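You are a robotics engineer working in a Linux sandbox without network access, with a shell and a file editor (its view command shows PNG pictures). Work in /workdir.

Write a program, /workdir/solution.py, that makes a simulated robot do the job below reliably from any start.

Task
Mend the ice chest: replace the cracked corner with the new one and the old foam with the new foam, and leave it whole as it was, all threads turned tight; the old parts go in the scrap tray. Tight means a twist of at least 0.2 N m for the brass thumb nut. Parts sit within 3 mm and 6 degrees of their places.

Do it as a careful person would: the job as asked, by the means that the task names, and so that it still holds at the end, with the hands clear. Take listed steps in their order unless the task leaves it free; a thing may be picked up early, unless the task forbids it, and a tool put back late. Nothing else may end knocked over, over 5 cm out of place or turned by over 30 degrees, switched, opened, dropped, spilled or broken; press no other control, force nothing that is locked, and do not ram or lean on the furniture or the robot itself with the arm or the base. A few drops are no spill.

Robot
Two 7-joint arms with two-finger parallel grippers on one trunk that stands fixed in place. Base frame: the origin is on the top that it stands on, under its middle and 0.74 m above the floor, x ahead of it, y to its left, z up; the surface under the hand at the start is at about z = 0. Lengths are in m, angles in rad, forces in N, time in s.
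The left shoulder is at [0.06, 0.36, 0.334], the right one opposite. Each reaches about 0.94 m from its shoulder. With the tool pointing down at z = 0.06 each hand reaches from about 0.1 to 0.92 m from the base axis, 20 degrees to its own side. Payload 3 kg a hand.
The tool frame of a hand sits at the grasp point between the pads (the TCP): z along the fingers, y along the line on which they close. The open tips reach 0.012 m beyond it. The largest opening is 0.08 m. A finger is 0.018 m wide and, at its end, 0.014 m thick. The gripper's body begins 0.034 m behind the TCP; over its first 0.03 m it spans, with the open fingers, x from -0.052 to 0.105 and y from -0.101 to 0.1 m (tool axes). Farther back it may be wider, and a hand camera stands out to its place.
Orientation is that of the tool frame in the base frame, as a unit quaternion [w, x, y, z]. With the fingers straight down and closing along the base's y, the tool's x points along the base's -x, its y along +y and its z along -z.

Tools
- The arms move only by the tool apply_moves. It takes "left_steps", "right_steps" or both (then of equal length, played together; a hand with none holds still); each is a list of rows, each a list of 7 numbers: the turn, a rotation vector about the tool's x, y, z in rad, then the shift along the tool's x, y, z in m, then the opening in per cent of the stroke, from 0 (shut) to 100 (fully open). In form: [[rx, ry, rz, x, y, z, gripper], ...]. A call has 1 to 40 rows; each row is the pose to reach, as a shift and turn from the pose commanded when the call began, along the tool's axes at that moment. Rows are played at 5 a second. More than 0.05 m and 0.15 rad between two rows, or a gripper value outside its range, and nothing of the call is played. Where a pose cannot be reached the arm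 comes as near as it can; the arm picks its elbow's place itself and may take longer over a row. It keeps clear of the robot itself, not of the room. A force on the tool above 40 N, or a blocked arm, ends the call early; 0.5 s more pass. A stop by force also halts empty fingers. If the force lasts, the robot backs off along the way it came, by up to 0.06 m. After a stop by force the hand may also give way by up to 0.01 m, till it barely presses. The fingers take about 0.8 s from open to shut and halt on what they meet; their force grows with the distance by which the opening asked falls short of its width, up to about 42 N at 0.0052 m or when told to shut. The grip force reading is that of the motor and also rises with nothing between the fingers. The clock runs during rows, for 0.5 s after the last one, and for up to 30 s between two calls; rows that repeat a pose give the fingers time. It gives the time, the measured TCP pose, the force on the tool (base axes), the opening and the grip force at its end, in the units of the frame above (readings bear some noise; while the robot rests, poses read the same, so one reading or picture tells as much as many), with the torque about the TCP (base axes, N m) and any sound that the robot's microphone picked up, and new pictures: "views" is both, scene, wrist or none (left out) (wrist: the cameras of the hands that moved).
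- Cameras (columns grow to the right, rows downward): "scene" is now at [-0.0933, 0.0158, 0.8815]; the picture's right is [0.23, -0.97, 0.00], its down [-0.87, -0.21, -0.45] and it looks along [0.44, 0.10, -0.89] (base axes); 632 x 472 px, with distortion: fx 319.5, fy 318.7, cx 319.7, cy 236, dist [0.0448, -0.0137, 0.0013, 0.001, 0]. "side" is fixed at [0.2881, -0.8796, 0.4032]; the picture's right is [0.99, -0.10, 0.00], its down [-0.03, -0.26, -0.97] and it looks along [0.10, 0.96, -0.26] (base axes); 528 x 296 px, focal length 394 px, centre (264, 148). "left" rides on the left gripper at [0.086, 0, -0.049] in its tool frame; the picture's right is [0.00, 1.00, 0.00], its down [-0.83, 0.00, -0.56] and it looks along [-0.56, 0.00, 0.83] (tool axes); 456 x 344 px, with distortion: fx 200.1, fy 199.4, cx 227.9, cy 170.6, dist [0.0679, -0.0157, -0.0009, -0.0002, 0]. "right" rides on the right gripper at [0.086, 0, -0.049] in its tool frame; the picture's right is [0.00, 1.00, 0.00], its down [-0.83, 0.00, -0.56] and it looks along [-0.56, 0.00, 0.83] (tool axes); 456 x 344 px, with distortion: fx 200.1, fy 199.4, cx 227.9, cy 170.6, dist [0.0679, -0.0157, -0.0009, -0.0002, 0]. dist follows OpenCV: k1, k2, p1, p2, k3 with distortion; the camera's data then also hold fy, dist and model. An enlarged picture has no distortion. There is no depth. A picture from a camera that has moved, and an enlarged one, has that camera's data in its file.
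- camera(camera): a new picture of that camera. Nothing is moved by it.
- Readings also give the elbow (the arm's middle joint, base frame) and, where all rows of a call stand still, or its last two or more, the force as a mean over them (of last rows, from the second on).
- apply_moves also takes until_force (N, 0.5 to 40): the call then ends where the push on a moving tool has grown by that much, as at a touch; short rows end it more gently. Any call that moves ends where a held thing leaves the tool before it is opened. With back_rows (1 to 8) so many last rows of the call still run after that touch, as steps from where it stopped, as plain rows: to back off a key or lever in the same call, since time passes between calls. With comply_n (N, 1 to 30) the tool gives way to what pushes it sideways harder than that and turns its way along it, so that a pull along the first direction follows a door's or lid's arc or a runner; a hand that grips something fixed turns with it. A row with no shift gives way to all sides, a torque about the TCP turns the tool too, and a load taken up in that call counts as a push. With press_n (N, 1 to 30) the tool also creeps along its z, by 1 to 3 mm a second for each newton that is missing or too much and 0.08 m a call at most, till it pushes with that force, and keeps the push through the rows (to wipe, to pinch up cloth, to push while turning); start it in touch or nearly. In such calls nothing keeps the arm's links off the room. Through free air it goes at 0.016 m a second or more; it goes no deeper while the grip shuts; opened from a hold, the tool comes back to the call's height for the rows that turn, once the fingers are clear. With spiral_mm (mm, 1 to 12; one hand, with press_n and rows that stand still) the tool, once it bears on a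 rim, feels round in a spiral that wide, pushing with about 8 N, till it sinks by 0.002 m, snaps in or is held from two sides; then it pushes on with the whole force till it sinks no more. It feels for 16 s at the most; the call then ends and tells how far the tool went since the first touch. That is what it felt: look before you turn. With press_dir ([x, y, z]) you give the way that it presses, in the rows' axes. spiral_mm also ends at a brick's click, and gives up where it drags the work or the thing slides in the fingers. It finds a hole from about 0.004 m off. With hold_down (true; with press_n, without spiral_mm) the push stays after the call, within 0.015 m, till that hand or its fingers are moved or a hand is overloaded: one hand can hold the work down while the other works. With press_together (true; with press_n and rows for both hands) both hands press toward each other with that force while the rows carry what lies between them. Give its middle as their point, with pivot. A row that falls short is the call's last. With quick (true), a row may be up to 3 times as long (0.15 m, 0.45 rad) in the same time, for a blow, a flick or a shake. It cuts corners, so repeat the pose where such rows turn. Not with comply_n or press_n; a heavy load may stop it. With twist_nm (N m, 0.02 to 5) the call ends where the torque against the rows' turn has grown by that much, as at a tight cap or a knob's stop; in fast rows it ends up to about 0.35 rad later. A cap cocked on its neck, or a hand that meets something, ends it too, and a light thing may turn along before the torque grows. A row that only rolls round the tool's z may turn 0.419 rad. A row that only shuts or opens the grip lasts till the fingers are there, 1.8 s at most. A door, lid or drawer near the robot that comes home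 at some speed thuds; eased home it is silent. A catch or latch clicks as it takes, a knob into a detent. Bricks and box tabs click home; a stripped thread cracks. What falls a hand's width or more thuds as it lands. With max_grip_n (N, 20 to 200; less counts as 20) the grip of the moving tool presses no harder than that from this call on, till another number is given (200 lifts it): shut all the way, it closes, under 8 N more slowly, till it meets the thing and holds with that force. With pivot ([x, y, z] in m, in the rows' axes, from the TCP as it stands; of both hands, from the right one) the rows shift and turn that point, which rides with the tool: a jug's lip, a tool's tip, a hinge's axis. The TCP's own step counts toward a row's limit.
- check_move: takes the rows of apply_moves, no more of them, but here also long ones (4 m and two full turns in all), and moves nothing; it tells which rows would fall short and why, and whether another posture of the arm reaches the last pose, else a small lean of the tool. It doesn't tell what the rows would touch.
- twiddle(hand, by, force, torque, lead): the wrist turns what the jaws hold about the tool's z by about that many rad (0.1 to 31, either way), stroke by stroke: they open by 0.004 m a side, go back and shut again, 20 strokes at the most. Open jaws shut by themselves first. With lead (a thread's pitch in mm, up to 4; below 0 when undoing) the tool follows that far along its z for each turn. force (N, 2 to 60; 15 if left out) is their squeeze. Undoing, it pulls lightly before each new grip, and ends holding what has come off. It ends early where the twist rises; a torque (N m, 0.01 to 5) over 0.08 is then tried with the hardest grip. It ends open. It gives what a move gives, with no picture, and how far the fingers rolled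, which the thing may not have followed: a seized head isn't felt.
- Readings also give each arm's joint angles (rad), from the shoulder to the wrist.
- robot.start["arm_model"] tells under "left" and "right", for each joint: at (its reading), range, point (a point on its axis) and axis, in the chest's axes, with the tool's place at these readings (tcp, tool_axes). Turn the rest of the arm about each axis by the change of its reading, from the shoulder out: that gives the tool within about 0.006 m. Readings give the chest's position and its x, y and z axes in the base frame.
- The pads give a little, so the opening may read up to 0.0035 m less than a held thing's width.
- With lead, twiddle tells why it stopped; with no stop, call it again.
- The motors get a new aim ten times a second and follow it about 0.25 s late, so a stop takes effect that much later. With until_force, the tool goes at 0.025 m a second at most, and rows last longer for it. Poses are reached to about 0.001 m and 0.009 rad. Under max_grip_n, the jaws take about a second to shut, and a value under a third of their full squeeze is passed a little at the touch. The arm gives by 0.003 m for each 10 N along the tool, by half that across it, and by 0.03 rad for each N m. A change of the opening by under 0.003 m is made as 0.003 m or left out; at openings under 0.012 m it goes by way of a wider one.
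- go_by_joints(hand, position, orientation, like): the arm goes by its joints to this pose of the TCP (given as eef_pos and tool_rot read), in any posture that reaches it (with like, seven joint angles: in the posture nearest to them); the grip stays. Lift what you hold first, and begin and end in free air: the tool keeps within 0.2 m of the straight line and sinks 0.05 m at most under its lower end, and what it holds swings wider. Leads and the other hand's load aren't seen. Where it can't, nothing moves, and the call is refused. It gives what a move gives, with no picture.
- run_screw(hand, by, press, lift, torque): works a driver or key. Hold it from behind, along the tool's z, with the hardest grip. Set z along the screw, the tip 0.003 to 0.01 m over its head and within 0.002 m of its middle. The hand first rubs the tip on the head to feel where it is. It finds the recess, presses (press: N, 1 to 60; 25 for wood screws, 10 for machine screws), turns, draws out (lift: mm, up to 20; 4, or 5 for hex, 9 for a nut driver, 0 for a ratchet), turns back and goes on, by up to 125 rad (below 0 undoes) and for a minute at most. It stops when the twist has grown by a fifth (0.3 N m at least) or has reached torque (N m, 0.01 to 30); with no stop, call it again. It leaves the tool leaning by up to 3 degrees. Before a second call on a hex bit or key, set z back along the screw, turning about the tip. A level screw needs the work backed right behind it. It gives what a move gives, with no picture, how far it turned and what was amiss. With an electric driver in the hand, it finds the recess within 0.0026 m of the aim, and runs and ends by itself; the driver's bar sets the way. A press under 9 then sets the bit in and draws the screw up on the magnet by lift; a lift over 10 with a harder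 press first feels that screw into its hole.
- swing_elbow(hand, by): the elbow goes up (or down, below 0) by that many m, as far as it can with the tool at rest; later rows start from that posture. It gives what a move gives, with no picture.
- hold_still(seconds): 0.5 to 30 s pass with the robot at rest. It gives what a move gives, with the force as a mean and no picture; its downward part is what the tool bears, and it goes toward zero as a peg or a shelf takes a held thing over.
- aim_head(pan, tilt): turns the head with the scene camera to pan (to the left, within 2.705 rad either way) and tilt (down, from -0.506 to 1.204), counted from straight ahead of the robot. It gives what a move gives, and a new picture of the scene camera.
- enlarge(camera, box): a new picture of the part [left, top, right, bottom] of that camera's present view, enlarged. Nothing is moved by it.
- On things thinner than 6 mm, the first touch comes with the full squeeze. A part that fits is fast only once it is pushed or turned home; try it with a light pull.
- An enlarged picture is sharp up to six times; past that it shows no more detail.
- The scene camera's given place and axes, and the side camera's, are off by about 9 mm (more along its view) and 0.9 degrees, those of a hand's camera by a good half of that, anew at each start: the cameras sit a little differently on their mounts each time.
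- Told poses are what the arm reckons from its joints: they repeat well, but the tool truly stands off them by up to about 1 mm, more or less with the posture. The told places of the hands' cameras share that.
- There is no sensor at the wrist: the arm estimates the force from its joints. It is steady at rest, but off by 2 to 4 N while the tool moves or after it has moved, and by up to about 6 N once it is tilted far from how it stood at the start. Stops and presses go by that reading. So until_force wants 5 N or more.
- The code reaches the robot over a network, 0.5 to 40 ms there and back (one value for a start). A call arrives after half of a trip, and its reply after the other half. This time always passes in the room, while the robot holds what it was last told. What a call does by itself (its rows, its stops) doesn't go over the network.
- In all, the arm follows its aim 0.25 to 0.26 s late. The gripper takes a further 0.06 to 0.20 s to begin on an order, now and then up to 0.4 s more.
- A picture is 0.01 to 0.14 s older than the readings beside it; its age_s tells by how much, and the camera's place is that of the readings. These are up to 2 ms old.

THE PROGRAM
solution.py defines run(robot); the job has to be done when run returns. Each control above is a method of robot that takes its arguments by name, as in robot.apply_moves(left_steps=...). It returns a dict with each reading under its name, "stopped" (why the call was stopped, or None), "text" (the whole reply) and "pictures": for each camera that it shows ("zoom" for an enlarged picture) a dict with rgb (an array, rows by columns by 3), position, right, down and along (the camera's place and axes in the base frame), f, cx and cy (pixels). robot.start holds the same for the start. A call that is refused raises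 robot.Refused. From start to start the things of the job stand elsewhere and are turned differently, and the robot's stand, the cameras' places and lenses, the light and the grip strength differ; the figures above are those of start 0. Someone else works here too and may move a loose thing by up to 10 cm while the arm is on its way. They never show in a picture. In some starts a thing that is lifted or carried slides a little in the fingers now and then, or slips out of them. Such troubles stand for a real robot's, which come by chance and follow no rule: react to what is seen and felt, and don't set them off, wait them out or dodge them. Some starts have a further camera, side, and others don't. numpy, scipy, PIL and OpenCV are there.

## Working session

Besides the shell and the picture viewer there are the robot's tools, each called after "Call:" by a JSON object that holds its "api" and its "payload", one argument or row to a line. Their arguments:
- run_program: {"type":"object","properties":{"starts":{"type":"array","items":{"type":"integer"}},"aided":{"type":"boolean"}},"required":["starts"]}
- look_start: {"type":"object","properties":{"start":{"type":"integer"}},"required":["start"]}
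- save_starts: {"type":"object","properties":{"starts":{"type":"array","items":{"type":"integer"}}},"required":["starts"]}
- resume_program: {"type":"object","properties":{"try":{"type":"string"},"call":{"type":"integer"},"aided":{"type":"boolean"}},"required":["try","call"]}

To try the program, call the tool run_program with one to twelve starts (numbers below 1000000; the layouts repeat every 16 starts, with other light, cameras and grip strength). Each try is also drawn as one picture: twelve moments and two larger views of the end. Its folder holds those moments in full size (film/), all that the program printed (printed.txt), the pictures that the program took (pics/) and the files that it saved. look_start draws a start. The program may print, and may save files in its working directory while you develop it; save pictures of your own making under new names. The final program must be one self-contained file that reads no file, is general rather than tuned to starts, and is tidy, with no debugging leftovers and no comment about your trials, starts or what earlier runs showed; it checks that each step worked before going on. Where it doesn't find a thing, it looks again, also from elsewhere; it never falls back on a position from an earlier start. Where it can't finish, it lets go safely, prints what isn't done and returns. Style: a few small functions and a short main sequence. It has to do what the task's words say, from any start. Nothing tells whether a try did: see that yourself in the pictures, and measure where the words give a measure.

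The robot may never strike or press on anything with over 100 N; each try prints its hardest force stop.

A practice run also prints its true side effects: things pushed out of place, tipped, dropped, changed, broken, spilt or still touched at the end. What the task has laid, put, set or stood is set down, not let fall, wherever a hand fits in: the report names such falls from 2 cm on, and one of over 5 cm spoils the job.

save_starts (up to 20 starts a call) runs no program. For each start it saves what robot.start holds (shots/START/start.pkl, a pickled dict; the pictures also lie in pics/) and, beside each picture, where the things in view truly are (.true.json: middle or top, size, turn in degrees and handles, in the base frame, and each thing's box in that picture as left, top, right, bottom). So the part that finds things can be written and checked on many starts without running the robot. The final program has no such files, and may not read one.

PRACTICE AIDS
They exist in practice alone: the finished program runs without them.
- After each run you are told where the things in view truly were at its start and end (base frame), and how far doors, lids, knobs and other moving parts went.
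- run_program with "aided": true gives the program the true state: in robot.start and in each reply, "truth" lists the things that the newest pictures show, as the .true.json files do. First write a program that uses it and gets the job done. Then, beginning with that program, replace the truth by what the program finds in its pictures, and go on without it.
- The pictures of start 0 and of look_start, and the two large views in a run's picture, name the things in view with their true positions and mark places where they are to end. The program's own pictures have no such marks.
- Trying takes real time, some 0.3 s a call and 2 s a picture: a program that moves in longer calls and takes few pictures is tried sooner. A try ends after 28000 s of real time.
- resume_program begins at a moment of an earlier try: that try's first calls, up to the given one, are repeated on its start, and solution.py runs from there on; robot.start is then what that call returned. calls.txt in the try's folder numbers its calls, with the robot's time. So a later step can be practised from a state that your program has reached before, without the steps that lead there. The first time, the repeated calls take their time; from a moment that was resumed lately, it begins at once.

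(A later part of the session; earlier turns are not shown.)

```bash
cd /workdir; sed -n '/calibrate/,$p' runs/010_start161/log.txt | grep -v -E 'Traceback|File|~~|\^\^' | cut -c1-235 | head -120
```

```text
[  52.3] calibrate -> right True [-3.0928 -6.683  -3.4031] chest (219.0,126.5,0.0) yaw -58.4 lean 0.0
[  52.3] move ==== thumb nut from (189.9,57.1,164.0) yaw -58.4 lean 0.0
[  52.3] plan -> right src (189.9,57.1,177.5) yaw 121.6 lean 0.0 roll 0.1 seat (5.0,-30.0,152.0) yaw 0.0 lean 0.0
[  57.3]    v11 NUT credit 0.86 share 0.86 len 0.136 tint 0.50 [99 68 24] (190.1,57.9,164.4) yaw -59.2 lean 0.3
[  60.5]    #48 apply_moves  [0.19, 0.0579, 0.1784] [-1.0, 0.7, -0.8] []
[ 135.0]    #50 twiddle {'stopped': None, 'right_eef_pos': [0.1901, 0.0574, 0.18], 'right_wrist_force': [-0.9, -0.8, -0.2], 'right_torque': [0.14, 0.04, -0.01], 'right_grip_width': 0.0381, 'fingers rolled': -15.027, 'strokes': 7} 
[ 210.8]    #51 twiddle {'stopped': None, 'right_eef_pos': [0.1899, 0.0578, 0.1821], 'right_wrist_force': [-1.6, -0.8, 0.2], 'right_torque': [0.21, -0.01, 0.01], 'right_grip_width': 0.0381, 'fingers rolled': -15.708, 'strokes': 6} 
[ 256.5]    #52 twiddle {'stopped': 'it has come off its thread and is still held', 'right_eef_pos': [0.1896, 0.0578, 0.1881], 'right_wrist_force': [-1.5, 0.4, -1.9], 'right_torque': [0.23, -0.04, 0.01], 'right_grip_width': 0.0241, 'fi
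chest axes: [[1.0, 0.0, 0.0], [0.0, 1.0, 0.0], [0.0, 0.0, 1.0]]
head pan, tilt: [0.051, 1.168]
fingers rolled: -9.425
strokes: 4
stopped: it has come off its thread and is still held
[ 256.5] take -> True width 0.0241 at (189.6,57.8,188.1) yaw -99.5 lean 0.9
[ 264.2]    v12 NUT credit 0.86 share 0.86 len 0.136 tint 0.21 [73 49 17] (195.0,107.8,177.4) yaw -58.4 lean 1.1
[ 264.2] grip_seen -> width 0.0241 slid [-0.5171  0.2222 -0.0021] turn [ 0.1168 -0.8428 -0.0149]
[ 264.2]    v13 WHOLE credit 0.90 share 0.90 len 0.991 tint 0.59 [128 116 107] (219.3,126.7,0.0) yaw -58.7 lean 0.0
[ 265.5]    #59 apply_moves  [0.1974, 0.1059, 0.1908] [0.6, -0.9, -0.8] []
[ 267.6]    #60 apply_moves STOP stopped in row 7 (right hand): the force on the tool changed by as much as was asked; the commanded pose now lies on the row's line, as far along as the tool got [0.1969, 0.107, 0.1654] [0.2, -0.4, 0.8]
[ 269.9]    v14 NUT credit 0.89 share 0.89 len 0.144 tint 0.53 [105  71  25] (196.0,106.8,152.6) yaw -57.0 lean 0.4
[ 269.9] put -> True (196.0,106.8,152.6) yaw -57.0 lean 0.4 | in chest (4.9,-30.2,152.6) yaw 1.7 lean 0.4
[ 269.9] move ==== thumb nut from (275.3,36.6,164.0) yaw -58.7 lean 0.0
[ 269.9] plan -> right src (275.3,36.6,177.5) yaw 121.3 lean 0.0 roll 0.3 seat (5.0,30.0,152.0) yaw 0.0 lean 0.0
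[ 271.8]    v15 NUT credit 0.87 share 0.87 len 0.138 tint 0.55 [108  74  27] (273.9,35.1,164.3) yaw -60.2 lean 0.4
[ 275.2]    #68 apply_moves  [0.2743, 0.0353, 0.1776] [-1.1, -1.9, -1.2] []
[ 351.2]    #70 twiddle {'stopped': None, 'right_eef_pos': [0.2742, 0.035, 0.1799], 'right_wrist_force': [-0.5, 0.8, 0.2], 'right_torque': [-0.02, 0.05, -0.06], 'right_grip_width': 0.0381, 'fingers rolled': -14.853, 'strokes': 7} 
[ 428.0]    #71 twiddle {'stopped': None, 'right_eef_pos': [0.2742, 0.0352, 0.1825], 'right_wrist_force': [-1.7, -0.4, -0.8], 'right_torque': [0.17, -0.15, -0.09], 'right_grip_width': 0.0381, 'fingers rolled': -15.533, 'strokes': 6} 
[ 474.1]    #72 twiddle {'stopped': 'it has come off its thread and is still held', 'right_eef_pos': [0.2738, 0.0348, 0.1882], 'right_wrist_force': [-1.1, -0.8, -2.0], 'right_torque': [0.22, 0.01, 0.04], 'right_grip_width': 0.0241, 'fi
chest axes: [[1.0, 0.0, 0.0], [0.0, 1.0, 0.0], [0.0, 0.0, 1.0]]
head pan, tilt: [0.051, 1.168]
fingers rolled: -9.425
strokes: 4
stopped: it has come off its thread and is still held
[ 474.1] take -> True width 0.0241 at (273.8,34.8,188.2) yaw -120.2 lean 0.6
[ 481.3]    v16 NUT credit 0.87 share 0.87 len 0.137 tint 0.28 [80 53 18] (246.4,138.8,177.9) yaw -58.8 lean 0.6
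[ 481.3] grip_seen -> width 0.0241 slid [ 0.3513  0.26   -0.3552] turn [ 0.0631  0.8426 -0.021 ]
[ 481.3]    v17 WHOLE credit 0.89 share 0.89 len 1.041 tint 0.52 [119 108 100] (219.6,125.4,0.0) yaw -58.8 lean 0.0
[ 482.7]    #79 apply_moves  [0.2488, 0.1362, 0.1904] [-1.5, -0.3, 0.1] []
[ 484.7]    #80 apply_moves  [0.248, 0.1373, 0.1651] [0.0, 0.2, 1.1] []
[ 487.0]    v18 NUT credit 0.88 share 0.88 len 0.143 tint 0.54 [108  74  27] (248.0,136.5,152.7) yaw -56.9 lean 0.7
[ 487.0] put -> True (248.0,136.5,152.7) yaw -56.9 lean 0.7 | in chest (5.3,30.0,152.7) yaw 1.8 lean 0.7
[ 487.0] move ==== clamp bar from (232.8,45.7,155.0) yaw -13.8 lean 0.0
[ 487.0] plan -> right src (205.6,52.4,168.5) yaw 166.2 lean 0.0 roll 0.9 seat (-45.0,0.0,152.0) yaw -90.0 lean 0.0
[ 489.7]    v19 BAR credit 0.93 share 0.93 len 0.290 tint 0.80 [164 150 143] (230.6,47.1,153.5) yaw -13.8 lean 0.9
[ 493.1]    #88 apply_moves  [0.2036, 0.0539, 0.1667] [0.4, 0.4, -0.7] []
[ 494.1] take -> True width 0.0148 at (203.5,53.9,166.6) yaw 166.1 lean 0.5
[ 501.8]    v20 BAR credit 0.90 share 0.90 len 0.261 tint 0.32 [87 76 65] (195.0,163.0,178.7) yaw -148.1 lean 0.1
[ 501.8] grip_seen -> width 0.0148 slid [ 1.9038 -0.2445 -1.4162] turn [ 0.0201 -0.1937 -0.7308]
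[ 501.8]    v21 WHOLE credit 0.83 share 0.83 len 0.687 tint 0.35 [89 80 73] (219.9,125.8,0.0) yaw -58.9 lean 0.0
[ 503.3]    #96 apply_moves  [0.2227, 0.1803, 0.1884] [-0.8, -0.8, -0.6] []
[ 505.1]    #97 apply_moves  [0.2224, 0.1792, 0.1643] [-0.2, -0.1, 1.1] []
[ 507.4]    v22 BAR credit 0.87 share 0.87 len 0.275 tint 0.43 [102  91  83] (196.8,164.3,150.4) yaw -148.9 lean 0.3
[ 507.4] put -> True (196.8,164.3,150.4) yaw -148.9 lean 0.3 | in chest (-44.9,0.1,150.4) yaw -90.0 lean 0.3
[ 507.4] move ==== cracked corner from (221.0,-2.7,152.0) yaw -58.9 lean 0.0
[ 507.4] plan -> right src (221.0,-2.7,171.0) yaw 121.1 lean 0.0 roll 0.2 seat (40.0,19.7,30.0) yaw 135.0 lean 0.0
[ 511.5]    v23 CORNER credit 0.86 share 0.86 len 0.332 tint 0.73 [135 113  82] (218.9,-1.9,151.5) yaw -58.5 lean 1.0
[ 515.0]    #105 apply_moves  [0.2185, -0.0023, 0.1707] [-2.2, -1.0, 0.1] []
[ 516.6] take -> True width 0.0488 at (218.5,-2.3,170.7) yaw 121.4 lean 1.0
[ 523.2]    v24 CORNER credit 0.81 share 0.81 len 0.250 tint 0.32 [80 64 44] (418.0,-187.5,69.9) yaw -130.9 lean 3.8
[ 523.2] grip_seen -> width 0.0488 slid [0.875  0.2342 0.8534] turn [-0.3957 -3.501  -0.6467]
[ 523.2]    v25 TRAY credit 0.61 share 0.61 len 0.640 tint 0.33 [70 26 19] (443.2,-229.3,0.0) yaw 94.0 lean 0.0
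[ 524.6]    #113 apply_moves  [0.4229, -0.1901, 0.0892] [-0.8, -0.5, -0.9] []
[ 526.9]    #114 apply_moves  [0.4223, -0.1895, 0.0496] [-0.7, -0.1, 0.5] []
[ 529.0]    v26 CORNER credit 0.34 share 0.34 len 0.146 tint 0.37 [89 71 50] (422.4,-191.6,30.2) yaw -135.0 lean 0.7
[ 529.0] recover !!!! cracked corner [ 0.4405 -0.1897  0.0294]
[ 533.5]    v27 CORNER credit 0.94 share 0.94 len 0.435 tint 0.65 [121  99  72] (424.8,-185.0,27.2) yaw -134.6 lean 21.5
[ 533.5] spot -> True cracked corner right (424.8,-185.0,27.2) yaw -134.6 lean 21.5
[ 533.5] put -> True (424.8,-185.0,27.2) yaw -134.6 lean 21.5 | in chest (371.9,14.6,27.2) yaw -75.7 lean 21.5
[ 533.5] move ==== old foam from (221.0,-2.7,116.0) yaw -58.9 lean 0.0
[ 533.5] plan -> right src (221.0,-2.7,165.2) yaw 121.1 lean 0.0 roll 0.2 seat (-55.0,0.0,4.0) yaw 135.0 lean 0.0
[ 540.7]    v28 FOAM credit 0.87 share 0.87 len 0.189 tint 0.70 [93 63 37] (218.0,-1.7,115.9) yaw -57.1 lean 0.2
[ 544.0]    #126 apply_moves  [0.2185, -0.0017, 0.165] [-0.6, -2.3, -0.4] []
[ 545.1] take -> True width 0.0333 at (218.5,-1.6,165.3) yaw 122.8 lean 0.5
[ 551.5]    v29 FOAM credit 0.92 share 0.92 len 0.225 tint 0.35 [51 31 16] (447.0,-282.3,40.0) yaw -130.4 lean 1.3
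[ 551.5] grip_seen -> width 0.0333 slid [-0.238   0.0363  3.8391] turn [ 0.04   -1.3452 -0.3781]
[ 551.5]    v30 TRAY credit 0.74 share 0.77 len 1.137 tint 0.19 [65 31 26] (444.0,-231.2,0.0) yaw 93.8 lean 0.0
[ 553.0]    #134 apply_moves  [0.4489, -0.2869, 0.0981] [-2.1, -0.6, 0.8] []
[ 555.5]    #135 apply_moves  [0.4479, -0.2852, 0.0563] [0.2, 0.2, -0.4] []
[ 558.0]    v31 FOAM credit 0.96 share 0.96 len 0.234 tint 0.55 [78 52 28] (446.8,-285.0,3.5) yaw -130.5 lean 0.1
[ 558.0] put -> True (446.8,-285.0,3.5) yaw -130.5 lean 0.1 | in chest (468.9,-18.3,3.5) yaw -71.7 lean 0.1
[ 558.0] move ==== new foam from (414.3,171.3,-0.2) yaw -58.4 lean 0.5
[ 558.0] plan -> right src (414.4,170.9,49.0) yaw -148.4 lean 0.5 roll 1.9 seat (110.5,-65.5,116.0) yaw -90.0 lean 0.0
[ 565.8]    v32 FOAM credit 0.98 share 0.98 len 0.239 tint 0.44 [135 104  53] (419.3,168.7,0.6) yaw -58.0 lean 0.4
[ 569.0]    #144 apply_moves  [0.4193, 0.169, 0.0494] [0.2, -0.2, 0.1] []
[ 570.0]    #145 apply_moves STOP stopped in row 1 (right hand): the held thing left the tool; the commanded pose is now the measured one [0.4194, 0.1693, 0.0499] [0.2, -0.5, 2.2] []
[ 570.0] take -> True width 0.0314 at (419.4,169.3,49.9) yaw -147.8 lean 0.5
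[ 577.0]    v33 FOAM credit 0.95 share 0.95 len 0.234 tint 0.39 [128 100  54] (219.9,-5.8,161.3) yaw -148.1 lean 0.4
[ 577.0] grip_seen -> width 0.0314 slid [ 0.9092 -0.0246  0.4792] turn [ 0.152  -0.2127 -0.4205]
[ 577.0]    v34 WHOLE credit 0.80 share 0.80 len 1.127 tint 0.37 [113  98  79] (217.1,125.8,0.0) yaw -58.7 lean 0.0
[ 578.4]    #152 apply_moves  [0.2183, -0.005, 0.2105] [0.1, 0.1, 0.7] []
[ 580.6]    #153 apply_moves  [0.2178, -0.0039, 0.1785] [-0.2, -1.4, 0.8] []
[ 581.5]    #154 apply_moves  [0.2176, -0.0016, 0.1786] [-0.2, -1.4, 0.2] []
[ 582.9]    #155 apply_moves  [0.2189, -0.0016, 0.166] [-0.3, -2.4, 1.2] []
[ 585.1]    v35 FOAM credit 0.88 share 0.88 len 0.192 tint 0.59 [165 134  71] (218.2,-2.8,116.4) yaw -147.0 lean 0.8
[ 585.1] put -> True (218.2,-2.8,116.4) yaw -147.0 lean 0.8 | in chest (110.4,-65.9,116.4) yaw -88.3 lean 0.8
[ 585.1] move ==== new corner from (190.8,-245.3,25.2) yaw 99.9 lean 21.6
[ 585.1] plan -> none
[ 585.1] plan -> right src (183.4,-237.7,48.5) yaw 91.6 lean 46.4 roll 0.0 seat (462.8,172.8,24.2) yaw 90.0 lean 21.6
[ 589.3]    v36 CORNER credit 0.93 share 0.93 len 0.419 tint 0.92 [204 188 177] (188.7,-245.5,24.1) yaw 99.4 lean 21.6
[ 592.7]    #163 apply_moves  [0.1814, -0.2382, 0.0467] [0.2, -1.0, 0.1] []
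[ 594.4] take -> True width 0.0488 at (181.3,-238.2,46.6) yaw 91.7 lean 45.7
[ 603.4]    #168 apply_moves STOP stopped in row 3 (right hand): the held thing left the tool; the commanded pose is now the measured one [0.4568, 0.182, 0.1497] [1.2, -1.0, -1.2] []
[ 603.4] grip_seen -> width 0.0 GONE
[ 603.4] grip_seen -> width 0.0 GONE
[ 604.7] recover !!!! new corner [0.4568 0.1821 0.1498]
[ 608.5]    v37 WHOLE credit 0.88 share 0.88 len 2.125 tint 0.76 [159 146 136] (219.2,126.4,0.0) yaw -58.7 lean 0.0
[ 608.5] spot -> True ice chest right (219.2,126.4,0.0) yaw -58.7 lean 0.0
[ 615.8]    v38 CORNER credit 0.02 share 0.68 len 0.310 tint 0.01 [30 33 17] (342.9,65.5,37.7) yaw -55.9 lean 0.9
[ 615.8]    v39 CORNER credit 0.43 share 0.43 len 0.229 tint 0.67 [145 133 123] (330.3,58.6,176.3) yaw -55.9 lean 179.7
[ 615.8]    v40 CORNER credit 0.01 share 0.06 len 0.023 tint 0.80 [164 147 136] (-586.8,639.9,24.1) yaw 157.3 lean 89.9
[ 615.8]    v41 CORNER credit 0.40 share 0.40 len 0.203 tint 0.51 [130 114 106] (-27.7,-335.4,24.7) yaw -136.7 lean 89.4
[ 615.8]    v41 CORNER credit 0.41 share 0.41 len 0.161 tint 0.51 [131 114 106] (-26.3,-334.2,25.4) yaw -139.4 lean 89.4
[ 615.8]    v42 CORNER credit 0.01 share 0.05 len 0.028 tint 0.39 [104  97  88] (210.6,613.7,24.9) yaw 31.4 lean 89.9
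[ 615.8] spot -> False new corner right None
[ 646.0]    v43 CORNER credit 0.33 share 0.33 len 0.179 tint 0.48 [152 148 140] (442.0,-454.9,24.3) yaw -96.1 lean 21.1
[ 646.0]    v44 CORNER credit 0.37 share 0.37 len 0.208 tint 0.83 [198 197 188] (257.1,-507.2,24.0) yaw -46.7 lean 21.2
[ 646.0]    v45 CORNER credit 0.49 share 0.49 len 0.335 tint 0.70 [166 162 149] (667.9,21.0,24.7) yaw 2.6 lean 90.6
[ 646.0]    v46 CORNER credit 0.40 share 0.40 len 0.260 tint 0.74 [160 158 146] (561.6,6.7,25.0) yaw -6.7 lean 179.1
[ 646.0]    v47 CORNER credit 0.34 share 0.34 len 0.200 tint 0.21 [126  85  72] (153.4,-399.1,24.3) yaw 122.8 lean 90.0
[ 646.0] spot -> False new corner head None
```

```bash
cd /workdir; cat > dev/lg.sh <<'E'
#!/bin/bash
# lg.sh RUN_START [from-time] [to-time]: the log without the routine lines
awk -v a=${2:-0} -v b=${3:-1e9} '/^\[/{t=substr($0,2,6)+0; if(t>=a&&t<=b) print}' /workdir/runs/$1/log.txt | grep -v -E 'apply_moves  \[.*\[\]$' | sed -E "s/stopped in row/row/; s/; the commanded pose[^[]*/ /; s/right_//g; s/the force on the tool changed by as much as was asked/FORCE/; s/'//g" | cut -c1-${W:-190}
E
chmod +x dev/lg.sh; dev/lg.sh 010_start161 646 | grep -v -E 'credit 0\.[0-4]' | head -60; echo; dev/lg.sh 010_start160 530 | head -24; echo; dev/lg.sh 010_start162 130 290 | head -24; echo;  dev/lg.sh 010_start167 440 | head
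```

```text
[ 646.0] spot -> False new corner head None
[ 677.9]    v49 CORNER credit 0.93 share 0.93 len 0.540 tint 0.47 [119 105  95] (371.9,353.7,27.8) yaw -174.3 lean 179.3
[ 677.9] spot -> True new corner right (371.9,353.7,27.8) yaw -174.3 lean 179.3
[ 677.9] put -> False (371.9,353.7,27.8) yaw -174.3 lean 179.3 | in chest (-115.1,248.5,27.8) yaw -115.6 lean 179.3
[ 677.9] plan -> none
[ 677.9]    check right hand would fall short: row 6, 7, 8, 9, 10, 11, 12, 13, 14, 15, 16, 17, 18, 19, 20, 21, 22 (row 6: the arm is stretched; short by 0.008 m and 0.244 rad; no clear pos
[ 677.9]    check right hand would fall short: row 6, 7, 8, 9, 10, 11, 12, 13, 14, 15, 16 (row 6: the arm is stretched; short by 0.008 m and 0.244 rad; another posture of the arm reaches t
[ 705.1] plan -> left src (382.3,347.7,25.7) yaw -30.1 lean 45.7 roll 0.3 seat (409.7,250.0,25.0) yaw 0.0 lean 180.0
[ 718.6] calibrate -> left True [-0.458  -0.9605  7.4474] chest (220.6,127.0,0.0) yaw -59.9 lean 0.0
[ 724.0]    v50 CORNER credit 0.85 share 0.85 len 0.405 tint 0.64 [141 136 128] (375.2,356.4,27.9) yaw -119.6 lean 179.1
[ 729.3] take -> True width 0.0488 at (385.6,349.8,26.0) yaw -31.3 lean 44.2
[ 735.2]    v51 CORNER credit 0.81 share 0.81 len 0.315 tint 0.47 [95 92 86] (410.8,251.8,47.9) yaw 141.1 lean 178.7
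[ 735.2] grip_seen -> width 0.0488 slid [-1.6226  1.1921  1.6666] turn [0.0663 1.4005 0.0646]
[ 740.9]    v52 CORNER credit 0.86 share 0.86 len 0.407 tint 0.51 [114 110 103] (408.1,250.2,26.9) yaw -176.7 lean 180.0
[ 740.9] put -> True (408.1,250.2,26.9) yaw -176.7 lean 180.0 | in chest (-12.7,224.0,26.9) yaw -116.7 lean 180.0
[ 740.9] plan -> none
[ 740.9] plan -> left src (416.5,241.6,25.0) yaw -45.6 lean 45.0 roll 0.3 seat (409.7,280.0,25.0) yaw 0.0 lean 180.0
[ 744.2]    v53 CORNER credit 0.90 share 0.90 len 0.427 tint 0.50 [115 111 103] (408.4,250.2,27.5) yaw -153.2 lean 179.5
[ 748.9] take -> True width 0.0488 at (416.3,241.6,25.5) yaw -45.0 lean 44.3
[ 754.5]    v54 CORNER credit 0.80 share 0.80 len 0.309 tint 0.44 [86 84 79] (410.3,281.5,48.0) yaw 158.3 lean 179.0
[ 754.5] grip_seen -> width 0.0488 slid [-1.9976  1.3389  0.9385] turn [-0.7417  1.0266  0.8995]
[ 760.2]    v55 CORNER credit 0.86 share 0.86 len 0.408 tint 0.56 [125 121 114] (408.3,279.7,27.0) yaw 107.1 lean 179.8
[ 760.2] put -> True (408.3,279.7,27.0) yaw 107.1 lean 179.8 | in chest (-38.1,238.9,27.0) yaw 167.0 lean 179.8
[ 760.2] plan -> none
[ 779.3]    check right hand would fall short: row 14, 15, 16, 17, 18 (row 14: the arm is stretched; short by 0.012 m and 0.367 rad; no clear posture reaches the last pose from here; it do
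[ 779.3]    check right hand would fall short: row 14, 15, 16 (row 14: the arm is stretched; short by 0.003 m and 0.052 rad; no clear posture reaches the last pose from here; it does with 
[ 779.3] plan -> right src (416.8,271.2,25.1) yaw -44.8 lean 44.8 roll -2.6 seat (409.7,280.0,25.0) yaw 0.0 lean 180.0
[ 787.0]    v56 CORNER credit 0.90 share 0.90 len 0.430 tint 0.55 [116 106  99] (407.6,279.3,27.6) yaw -62.5 lean 179.1
[ 791.7] take -> True width 0.0492 at (415.8,270.7,25.8) yaw -43.6 lean 44.6
[ 797.3]    v57 CORNER credit 0.81 share 0.81 len 0.361 tint 0.51 [102  94  88] (409.1,280.2,48.6) yaw -179.8 lean 179.1
[ 797.3] grip_seen -> width 0.0492 slid [-0.2783  0.3201  1.0205] turn [-0.5826  0.7752  0.917 ]
[ 802.4]    v58 CORNER credit 0.90 share 0.90 len 0.429 tint 0.52 [109  99  92] (410.8,280.3,27.4) yaw -38.8 lean 179.1
[ 802.4] put -> True (410.8,280.3,27.4) yaw -38.8 lean 179.1 | in chest (-37.4,241.4,27.4) yaw 21.2 lean 179.1
[ 802.4] plan -> none
[ 802.4]    check right hand would fall short: row 9, 10, 11, 12, 13 (row 9: the arm is stretched; short by 0.013 m and 0.384 rad; no clear posture reaches the last pose from here; it does
[ 802.4]    check right hand would fall short: row 9, 10, 11 (row 9: the arm is stretched; short by 0.003 m and 0.052 rad; no clear posture reaches the last pose from here; it does with th
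[ 802.4] plan -> right src (419.2,271.8,25.4) yaw -44.9 lean 45.1 roll -2.6 seat (409.7,280.0,25.0) yaw 0.0 lean 180.0
[ 805.7]    v59 CORNER credit 0.87 share 0.87 len 0.411 tint 0.64 [132 120 111] (410.8,280.3,28.4) yaw -98.4 lean 178.4
[ 810.6] take -> True width 0.0492 at (418.7,271.9,26.1) yaw -45.1 lean 44.7
[ 816.1]    v60 CORNER credit 0.80 share 0.80 len 0.346 tint 0.49 [102  93  87] (408.7,281.0,48.3) yaw 98.0 lean 179.4
[ 816.1] grip_seen -> width 0.0488 slid [ 0.1018 -0.0886  1.7389] turn [ 0.3647  0.6966 -1.0533]
[ 821.4]    v61 CORNER credit 0.87 share 0.87 len 0.416 tint 0.55 [118 107  99] (409.6,280.2,27.6) yaw -43.0 lean 179.0
[ 821.4] put -> True (409.6,280.2,27.6) yaw -43.0 lean 179.0 | in chest (-38.0,240.3,27.6) yaw 16.9 lean 179.0
[ 821.4] plan -> none
[ 821.4]    check right hand would fall short: row 9, 10, 11, 12, 13 (row 9: the arm is stretched; short by 0.013 m and 0.367 rad; no clear posture reaches the last pose from here; it does
[ 821.4]    check right hand would fall short: row 9, 10, 11 (row 9: the arm is stretched; short by 0.003 m and 0.052 rad; no clear posture reaches the last pose from here; it does with th
[ 821.4] plan -> right src (418.0,271.7,25.6) yaw -45.2 lean 45.0 roll -2.6 seat (409.7,280.0,25.0) yaw 0.0 lean 180.0
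[ 824.8]    v62 CORNER credit 0.89 share 0.89 len 0.423 tint 0.52 [111 101  94] (409.8,280.2,28.0) yaw -85.4 lean 178.6
[ 829.5] take -> True width 0.0488 at (418.9,272.2,27.0) yaw -45.4 lean 44.7
[ 835.1]    v63 CORNER credit 0.79 share 0.79 len 0.365 tint 0.49 [104  95  88] (409.4,279.4,47.7) yaw 91.7 lean 179.1
[ 835.1] grip_seen -> width 0.0488 slid [-0.6694  0.1649  1.3644] turn [-0.2862  0.9671 -0.2729]
[ 840.8]    v64 CORNER credit 0.89 share 0.89 len 0.426 tint 0.54 [116 106  98] (411.3,280.4,27.7) yaw -57.6 lean 178.8
[ 840.8] put -> True (411.3,280.4,27.7) yaw -57.6 lean 178.8 | in chest (-37.3,241.9,27.7) yaw 2.3 lean 178.8
[ 840.8] plan -> none
[ 840.8]    check right hand would fall short: row 9, 10, 11, 12, 13 (row 9: the arm is stretched; short by 0.014 m and 0.401 rad; no clear posture reaches the last pose from here; it does
[ 840.8]    check right hand would fall short: row 9, 10, 11 (row 9: the arm is stretched; short by 0.004 m and 0.07 rad; no clear posture reaches the last pose from here; it does with the
[ 840.8] plan -> right src (419.9,272.0,25.9) yaw -44.4 lean 44.9 roll -2.6 seat (409.7,280.0,25.0) yaw 0.0 lean 180.0
[ 844.2]    v65 CORNER credit 0.88 share 0.88 len 0.417 tint 0.59 [123 112 104] (411.2,280.5,28.1) yaw -77.1 lean 178.6
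[ 848.8] take -> True width 0.0492 at (420.0,272.6,26.7) yaw -44.3 lean 44.5
[ 854.4]    v66 CORNER credit 0.81 share 0.81 len 0.371 tint 0.48 [100  92  86] (408.9,280.6,48.2) yaw 104.7 lean 179.1

[ 530.1]    v30 FOAM credit 0.91 share 0.91 len 0.183 tint 0.67 [75 53 30] (332.9,113.6,116.0) yaw -93.5 lean 0.2
[ 535.1] take -> True width 0.0336 at (333.7,114.1,165.6) yaw 86.6 lean 0.1
[ 536.1]    #137 apply_moves STOP row 2 (right hand): the held thing left the tool [0.3329, 0.1134, 0.1995] [0.0, -0.7, -0.3] []
[ 536.1] grip_seen -> width 0.025 GONE
[ 536.1] grip_seen -> width 0.025 GONE
[ 537.0] recover !!!! old foam [0.3329 0.1135 0.1995]
[ 543.0]    v31 WHOLE credit 0.88 share 0.88 len 1.837 tint 0.72 [162 156 147] (407.0,217.2,0.0) yaw -93.2 lean 0.0
[ 543.0] spot -> True ice chest right (407.0,217.2,0.0) yaw -93.2 lean 0.0
[ 552.7]    v32 FOAM credit 0.43 share 0.43 len 0.106 tint 0.42 [72 46 31] (388.3,54.7,-0.3) yaw 84.7 lean 2.9
[ 552.7]    v33 FOAM credit 0.38 share 0.38 len 0.095 tint 0.68 [115  73  44] (314.2,401.2,0.2) yaw 84.3 lean 0.8
[ 552.7]    v34 FOAM credit 0.06 share 0.23 len 0.021 tint 0.55 [106  66  43] (116.9,544.9,0.0) yaw -47.9 lean 0.1
[ 552.7]    v35 FOAM credit 0.39 share 0.39 len 0.095 tint 0.36 [84 46 25] (674.7,254.7,20.0) yaw 2.0 lean 90.0
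[ 552.7] spot -> False old foam right None
[ 569.2]    v36 FOAM credit 0.00 share 0.42 len 0.106 tint 0.00 [133 124 108] (731.1,-181.2,0.5) yaw 4.8 lean 1.1
[ 569.2]    v36 FOAM credit 0.00 share 0.42 len 0.105 tint 0.00 [134 124 109] (731.1,-181.2,0.5) yaw 94.8 lean 1.1
[ 569.2]    v36 FOAM credit 0.30 share 0.41 len 0.103 tint 0.15 [149 139 121] (768.8,-158.9,0.0) yaw -33.6 lean 0.5
[ 569.2]    v37 FOAM credit 0.43 share 0.43 len 0.106 tint 0.60 [90 55 32] (-46.3,261.1,0.1) yaw 90.1 lean 1.0
[ 569.2]    v38 FOAM credit 0.39 share 0.39 len 0.095 tint 0.43 [96 57 30] (322.9,574.7,-0.3) yaw 163.7 lean 1.0
[ 569.2]    v39 FOAM credit 0.30 share 0.59 len 0.143 tint 0.10 [158 153 145] (645.1,-59.8,0.2) yaw -84.4 lean 1.4
[ 569.2]    v39 FOAM credit 0.30 share 0.58 len 0.142 tint 0.10 [158 153 145] (645.3,-59.8,0.0) yaw 5.7 lean 1.4
[ 569.2] spot -> False old foam head None
[ 586.8]    v40 FOAM credit 0.62 share 0.62 len 0.126 tint 0.72 [82 59 34] (168.4,26.7,19.4) yaw 87.5 lean 89.6
[ 586.8]    v41 FOAM credit 0.47 share 0.47 len 0.089 tint 0.56 [127  85  60] (336.3,479.0,21.0) yaw 3.9 lean 89.9
[ 586.8]    v42 FOAM credit 0.37 share 0.37 len 0.094 tint 0.40 [101  66  48] (38.2,236.3,-0.9) yaw 175.8 lean 0.8

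[ 136.9]    #52 twiddle {stopped: None, eef_pos: [0.3237, 0.0406, 0.1811], wrist_force: [0.0, -0.4, 0.4], torque: [0.2, -0.01, -0.15], grip_width: 0.0379, fingers rolled: -15.9, strokes: 7} 
[ 211.2]    #53 twiddle {stopped: None, eef_pos: [0.3222, 0.0387, 0.1836], wrist_force: [0.6, -0.4, 0.0], torque: [0.15, -0.02, -0.01], grip_width: 0.0379, fingers rolled: -15.708, strokes: 
[ 255.6]    #54 twiddle {stopped: it has come off its thread and is still held, eef_pos: [0.3222, 0.0391, 0.1893], wrist_force: [0.6, -1.2, -0.2], torque: [0.32, 0.13, -0.27], grip_width: 0.
[ 255.6] take -> True width 0.024 at (322.2,39.1,189.3) yaw -112.6 lean 0.1
[ 256.6]    #55 apply_moves STOP row 2 (right hand): the held thing left the tool [0.3222, 0.039, 0.2242] [0.6, 0.2, 0.5] []
[ 256.6] grip_seen -> width 0.0 GONE
[ 256.6] grip_seen -> width 0.0 GONE
[ 257.7] recover !!!! thumb nut [0.3222 0.039  0.2241]
[ 259.4]    v14 WHOLE credit 0.82 share 0.82 len 1.802 tint 0.71 [153 150 139] (315.3,113.4,0.0) yaw -29.9 lean 0.0
[ 259.4] spot -> True ice chest right (315.3,113.4,0.0) yaw -29.9 lean 0.0
[ 266.6]    v15 NUT credit 0.27 share 0.27 len 0.042 tint 0.30 [118  68  28] (554.7,187.4,0.2) yaw 149.2 lean 0.1
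[ 266.6]    v16 NUT credit 0.21 share 0.22 len 0.035 tint 0.31 [118  67  25] (555.3,129.0,0.1) yaw 164.4 lean 0.3
[ 266.6]    v17 NUT credit 0.17 share 0.19 len 0.031 tint 0.28 [110  63  25] (562.3,68.9,0.1) yaw -68.5 lean 0.1
[ 266.6] spot -> False thumb nut right None
[ 279.7]    v18 NUT credit 0.08 share 0.14 len 0.022 tint 0.25 [120  71  32] (445.9,280.1,0.0) yaw 46.1 lean 0.1
[ 279.7]    v19 NUT credit 0.16 share 0.22 len 0.035 tint 0.15 [104  57  24] (563.6,502.6,-0.0) yaw 65.5 lean 0.1
[ 279.7]    v19 NUT credit 0.17 share 0.21 len 0.034 tint 0.18 [108  60  26] (561.4,494.9,0.1) yaw -59.5 lean 0.1
[ 279.7] spot -> False thumb nut head None

[ 467.6]    #73 twiddle {stopped: it has come off its thread and is still held, eef_pos: [0.3114, 0.0948, 0.1878], wrist_force: [-0.5, 1.2, -1.6], torque: [-0.08, -0.18, 0.0], grip_width: 0.
[ 467.6] take -> True width 0.0239 at (311.4,94.8,187.8) yaw -71.7 lean 0.2
[ 471.2]    #76 apply_moves  [0.3205, 0.1106, 0.2503] [-1.4, 1.0, -0.1] [right hand out of reach, approached as far as the arm can: row 5 (row 5: joint 2, 7 at its end (1 is at the shoulder)
[ 471.2]    REFUSED apply_moves row 1 steps farther than a row can; nothing moved
[ 471.2] Traceback (most recent call last):
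[ 471.2] END
```

```bash
cd /workdir && wc -l src/* dev/* && cat src/a_geometry.py src/b_shapes.py
```

```text
   173 src/a_geometry.py
    49 src/b_shapes.py
   189 src/c_vision.py
   154 src/d_hand.py
   381 src/e_job.py
   946 dev/core.py
    72 dev/debug.py
    33 dev/explore8.py
     3 dev/lg.sh
    87 dev/lib.py
     6 dev/mk.sh
    21 dev/ortho.py
    23 dev/tools.py
  2137 total
"""Mend the ice chest: nuts and bar off, cracked corner and old foam to the scrap tray, new foam and
new corner in, bar and nuts back on and tight.

Every thing is found by matching its known shape to the edges in a picture. Lengths are in m, angles
in rad, and a pose is a 4 x 4 matrix in the base frame.
"""
import itertools

import cv2
import numpy as np
from scipy.optimize import least_squares
from scipy.spatial import ConvexHull
from scipy.spatial.transform import Rotation


class Trouble(Exception):
    """A step cannot be finished."""


# ---------------------------------------------------------------- poses

def shift(x=0.0, y=0.0, z=0.0):
    pose = np.eye(4)
    pose[:3, 3] = x, y, z
    return pose


def turn(x=0.0, y=0.0, z=0.0):
    """The pose that turns by the rotation vector (x, y, z)."""
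    pose = np.eye(4)
    pose[:3, :3] = Rotation.from_rotvec([x, y, z]).as_matrix()
    return pose


def turns(count):
    """So many poses, turned evenly round z."""
    return [turn(z=2 * np.pi * k / count) for k in range(count)]


def inv(pose):
    return np.linalg.inv(pose)


def carry(pose, points):
    return np.asarray(points) @ pose[:3, :3].T + pose[:3, 3]


def rotvec(pose):
    return Rotation.from_matrix(pose[:3, :3]).as_rotvec()


def heading(pose):
    """How far a nearly upright pose is turned about the vertical."""
    return np.arctan2(pose[1, 0] - pose[0, 1], pose[0, 0] + pose[1, 1])


def distance(a, b):
    return np.linalg.norm(a[:3, 3] - b[:3, 3])


def lean(pose):
    """How far a pose's z stands off the vertical."""
    return np.arccos(np.clip(pose[2, 2], -1, 1))


def nudged(pose, step, axes):
    """The pose shifted by step[:3] and turned about its origin by step[3:], both along the given axes."""
    place = pose[:3, 3]
    return shift(*(place + axes @ step[:3])) @ turn(*(axes @ step[3:6])) @ shift(*-place) @ pose


DOWN = turn(y=np.pi)  # the tool with its fingers straight down


# ---------------------------------------------------------------- shapes

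def block(xs, ys, zs, radius=0.0, bevel=(0.0, 0.0)):
    """Corners of a box with rounded upright edges (one radius or four) and bevels at bottom and top."""
    points = []
    levels = [(zs[0], bevel[0]), (zs[0] + bevel[0], 0), (zs[1] - bevel[1], 0), (zs[1], bevel[1])]
    for k, r in enumerate(np.broadcast_to(radius, 4)):
        side = np.array([(1, 1), (-1, 1), (-1, -1), (1, -1)][k])
        corner = np.array([xs[int(side[0] > 0)], ys[int(side[1] > 0)]])
        for (z, inset), angle in itertools.product(levels, np.linspace(k, k + 1, 6) * np.pi / 2):
            arc = max(r - inset, 0) * np.array([np.cos(angle), np.sin(angle)])
            points.append([*(corner - side * max(r, inset) + arc), z])
    return np.array(points)


def disc(radius, zs, bevel=(0.0, 0.0)):
    return block((-radius, radius), (-radius, radius), zs, radius, bevel)


def cut(points, low=(-1, -1, -1), high=(1, 1, 1)):
    return np.clip(points, low, high)


def hole(x, z, radius, facing):
    """Edge samples round the mouth of a hole in a face that looks up (1) or down (-1)."""
    angles = np.arange(16) * np.pi / 8
    return [[x + radius * c, radius * s, z, -s, c, 0, 0, 0, facing, 0, 0, facing, radius * np.pi / 8, 1]
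            for c, s in zip(np.cos(angles), np.sin(angles))]


def hull_edges(hull, spacing):
    """Samples along the edges of a hull: point, direction, both face normals, length, sharpness."""
    samples = []
    for face, corners in enumerate(hull.simplices):
        for k, other in enumerate(hull.neighbors[face]):
            one, two = hull.equations[face, :3], hull.equations[other, :3]
            if other > face and one @ two < 0.999:
                a, b = hull.points[np.delete(corners, k)]
                length = np.linalg.norm(b - a)
                count = int(np.ceil(length / spacing))
                samples += [[*(a + (b - a) * (i + 0.5) / count), *((b - a) / length), *one, *two,
                             length / count, one @ two < 0.5] for i in range(count)]
    return samples


class Shape:
    """A solid made of convex pieces, with samples along the edges that a camera may see."""

    def __init__(self, pieces, holes=(), spacing=0.002):
        self.pieces, self.holes = list(pieces), list(holes)
        hulls = [ConvexHull(np.unique(piece.round(7), axis=0)) for piece in pieces]
        self.planes = [np.unique(hull.equations.round(6), axis=0) for hull in hulls]
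        self.corners = np.vstack([hull.points[hull.vertices] for hull in hulls])
        self.middle, self.size = (self.corners.min(0) + self.corners.max(0)) / 2, np.ptp(self.corners, axis=0)
        edges = np.array([sample for hull in hulls for sample in hull_edges(hull, spacing)])
        point, one, two = edges[:, :3], 4e-4 * edges[:, 6:9], 4e-4 * edges[:, 9:12]
        seam = (self.gap(point + one + two) > 0) & (
            (self.gap(point + one - two) < 0) | (self.gap(point - one + two) < 0))
        self.edges = np.vstack([edges[~seam], np.reshape(holes, (-1, 14))])

    def gap(self, points):
        """Roughly how far the points lie outside the solid; negative inside."""
        return np.min([(points @ p[:, :3].T + p[:, 3]).max(1) for p in self.planes], axis=0)

    def meets(self, other, pose):
        """Whether this solid and another, which has that pose in its frame, overlap."""
        return min(other.gap(carry(inv(pose), self.edges[:, :3])).min(), self.gap(carry(pose, other.corners)).min()) < 0

    def resting(self, attitude):
        """The pose in which the solid lies in that attitude on the level plane, with its middle over the origin."""
        x, y, _ = carry(attitude, self.middle)
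        return shift(-x, -y, -carry(attitude, self.corners)[:, 2].min()) @ attitude

    def hides(self, points, eye):
        """Which of the points this solid hides from the eye."""
        hidden = np.zeros(len(points), bool)
        for p in self.planes:
            outside, rate = points @ p[:, :3].T + p[:, 3] + 2e-4, (eye - points) @ p[:, :3].T
            crossing = -outside / np.where(rate == 0, 1e-12, rate)
            enters, leaves = np.where(rate < 0, crossing, 0).max(1), np.where(rate >= 0, crossing, 1).min(1)
            hidden |= np.maximum(enters, 0) < np.minimum(leaves, 1)
        return hidden

    def outline(self, pose, view):
        """Points, directions and lengths of the silhouette and the sharp edges that the view shows."""
        eye = carry(inv(pose), view.eye)
        sight = eye - self.edges[:, :3]
        one, two = ((self.edges[:, k:k + 3] * sight).sum(1) > 0 for k in (6, 9))
        edges = self.edges[(one != two) | (one & two & (self.edges[:, 13] > 0))]
        edges = edges[~self.hides(edges[:, :3], eye)]
        edges = edges[view.shows(carry(pose, edges[:, :3]))]
        return edges[:, :3], edges[:, 3:6], edges[:, 12]


def joined(placed):
    """One shape from (shape, pose) pairs."""
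    return Shape([carry(pose, piece) for shape, pose in placed for piece in shape.pieces], spacing=0.003)


def corner_wall(zs):
    """The pieces of the rounded L-shaped wall that the pocket and the corner's skirt both have."""
    rims = [[(-0.0205, -0.0105 - r)] + [(0.0105 + r * np.sin(a), -0.0105 - r * np.cos(a))
                                        for a in np.linspace(0, np.pi / 2, 4)] + [(0.0105 + r, 0.0205)]
            for r in (0.010, 0.014)]
    return [np.array([(*xy, z) for rim in rims for xy in rim[k:k + 2] for z in zs]) for k in range(5)]


# The chest's frame lies on the bench under its middle, with the broken corner at +x, -y.
DECK = 0.152  # height of the upturned bottom of the chest
STUDS = [shift(0.0439, -0.0611, DECK), shift(0.1061, 0.0011, DECK)]
NUT_SEATS = [stud @ shift(z=0.012) for stud in STUDS]
BAR_SEAT = shift(0.075, -0.03, DECK + 0.003) @ turn(z=np.pi / 4)
CORNER_SEAT = shift(0.1105, -0.0655, DECK)
FOAM_SEAT = shift(0.1105, -0.0655, 0.116)

BODY = block((-0.135, 0.135), (-0.09, 0.09), (0.0, DECK), 0.014, (0, 0.0015))
FOOT = block((-0.024, 0.024), (-0.024, 0.024), (DECK, 0.178), 0.013, (0, 0.002))
CHEST = Shape([cut(BODY, high=(1, 1, 0.116)), cut(BODY, (-1, -1, 0.116), (0.09, 1, 1)),
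               cut(BODY, (0.09, -0.045, 0.116))]
              + [carry(FOAM_SEAT, piece) for piece in corner_wall((0, 0.01))]
              + [FOOT + (0.1095 * x, 0.064 * y, 0) for x, y in ((1, 1), (-1, 1), (-1, -1))]
              + [carry(stud, piece) for stud in STUDS
                 for piece in (disc(0.008, (0, 0.003)), disc(0.003, (0.003, 0.021), (0, 0.0013)))])
NUT = Shape([disc(0.012, (0, 0.012))], hole(0, 0.012, 0.004, 1) + hole(0, 0, 0.004, -1))
BAR = Shape([block((-0.055, 0.055), (-0.008, 0.008), (0, 0.009))],
            sum((hole(x, z, 0.004, up) for x in (-0.044, 0.044) for z, up in ((0, -1), (0.009, 1))), []))
FOAM = Shape([block((-0.02, 0.02), (-0.02, 0.02), (0, 0.056), 0.009, (0.003, 0.003))])
TONGUE = [(x, y, z) for x, half in ((0.02, 0.016), (0.0615, 0.0125)) for y in (-half, half) for z in (0, 0.003)]
CORNER = Shape([block((-0.0245, 0.0245), (-0.0245, 0.0245), (0, 0.025), (0, 0, 0, 0.014)),
                carry(turn(z=0.75 * np.pi), TONGUE)] + corner_wall((-0.026, 0)))
TRAY = Shape([block((-0.097, 0.097), (-0.0595, 0.0595), (0, 0.004), 0.007)]
             + [carry(half, wall) for half in turns(2) for wall in (
                 block((0.097, 0.1), (-0.056, 0.056), (0, 0.03)), block((-0.094, 0.094), (0.0595, 0.0625), (0, 0.03)))])
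STAND = Shape([block((-0.095, 0.095), (-0.033, 0.033), (0, 0.004))]
              + [block((x - 0.02, x + 0.02), (-0.019, 0.019), (0.004, 0.054), 0.009) for x in (-0.05, 0.05)])
BENCH = Shape([block((-1, 1), (-1, 1), (-0.5, 0))], spacing=1)
HANDLES = Shape([block((-0.149, 0.149), (-0.099, 0.094), (0, 0.11))], spacing=1)
# The leaflet leans back behind the tray; its frame lies under the tray's middle, along the base's axes.
LEAFLET = Shape([np.array([(x, y, z) for x, z in ((0.075, 0), (0.27, 0), (0.27, 0.27)) for y in (-0.27, 0.27)])],
                spacing=0.1)
FINGER = Shape([block((-0.009, 0.009), (0, 0.014), (-0.01, 0.012)),
                np.vstack([block((-0.009, 0.009), (0.002, 0.015), (-0.01, -0.009)),
                           block((-0.011, 0.011), (0.012, 0.028), (-0.036, -0.026))])], spacing=0.004)
PALM = Shape([block((-0.055, 0.04), (-0.107, 0.107), (-0.16, -0.03)), block((0.04, 0.111), (-0.022, 0.022), (-0.1, -0.027))],
             spacing=0.015)
WRIST = Shape([block((-0.06, 0.16), (-0.09, 0.09), (-0.3, -0.15), 0.05)], spacing=0.03)  # x toward the shoulder
```

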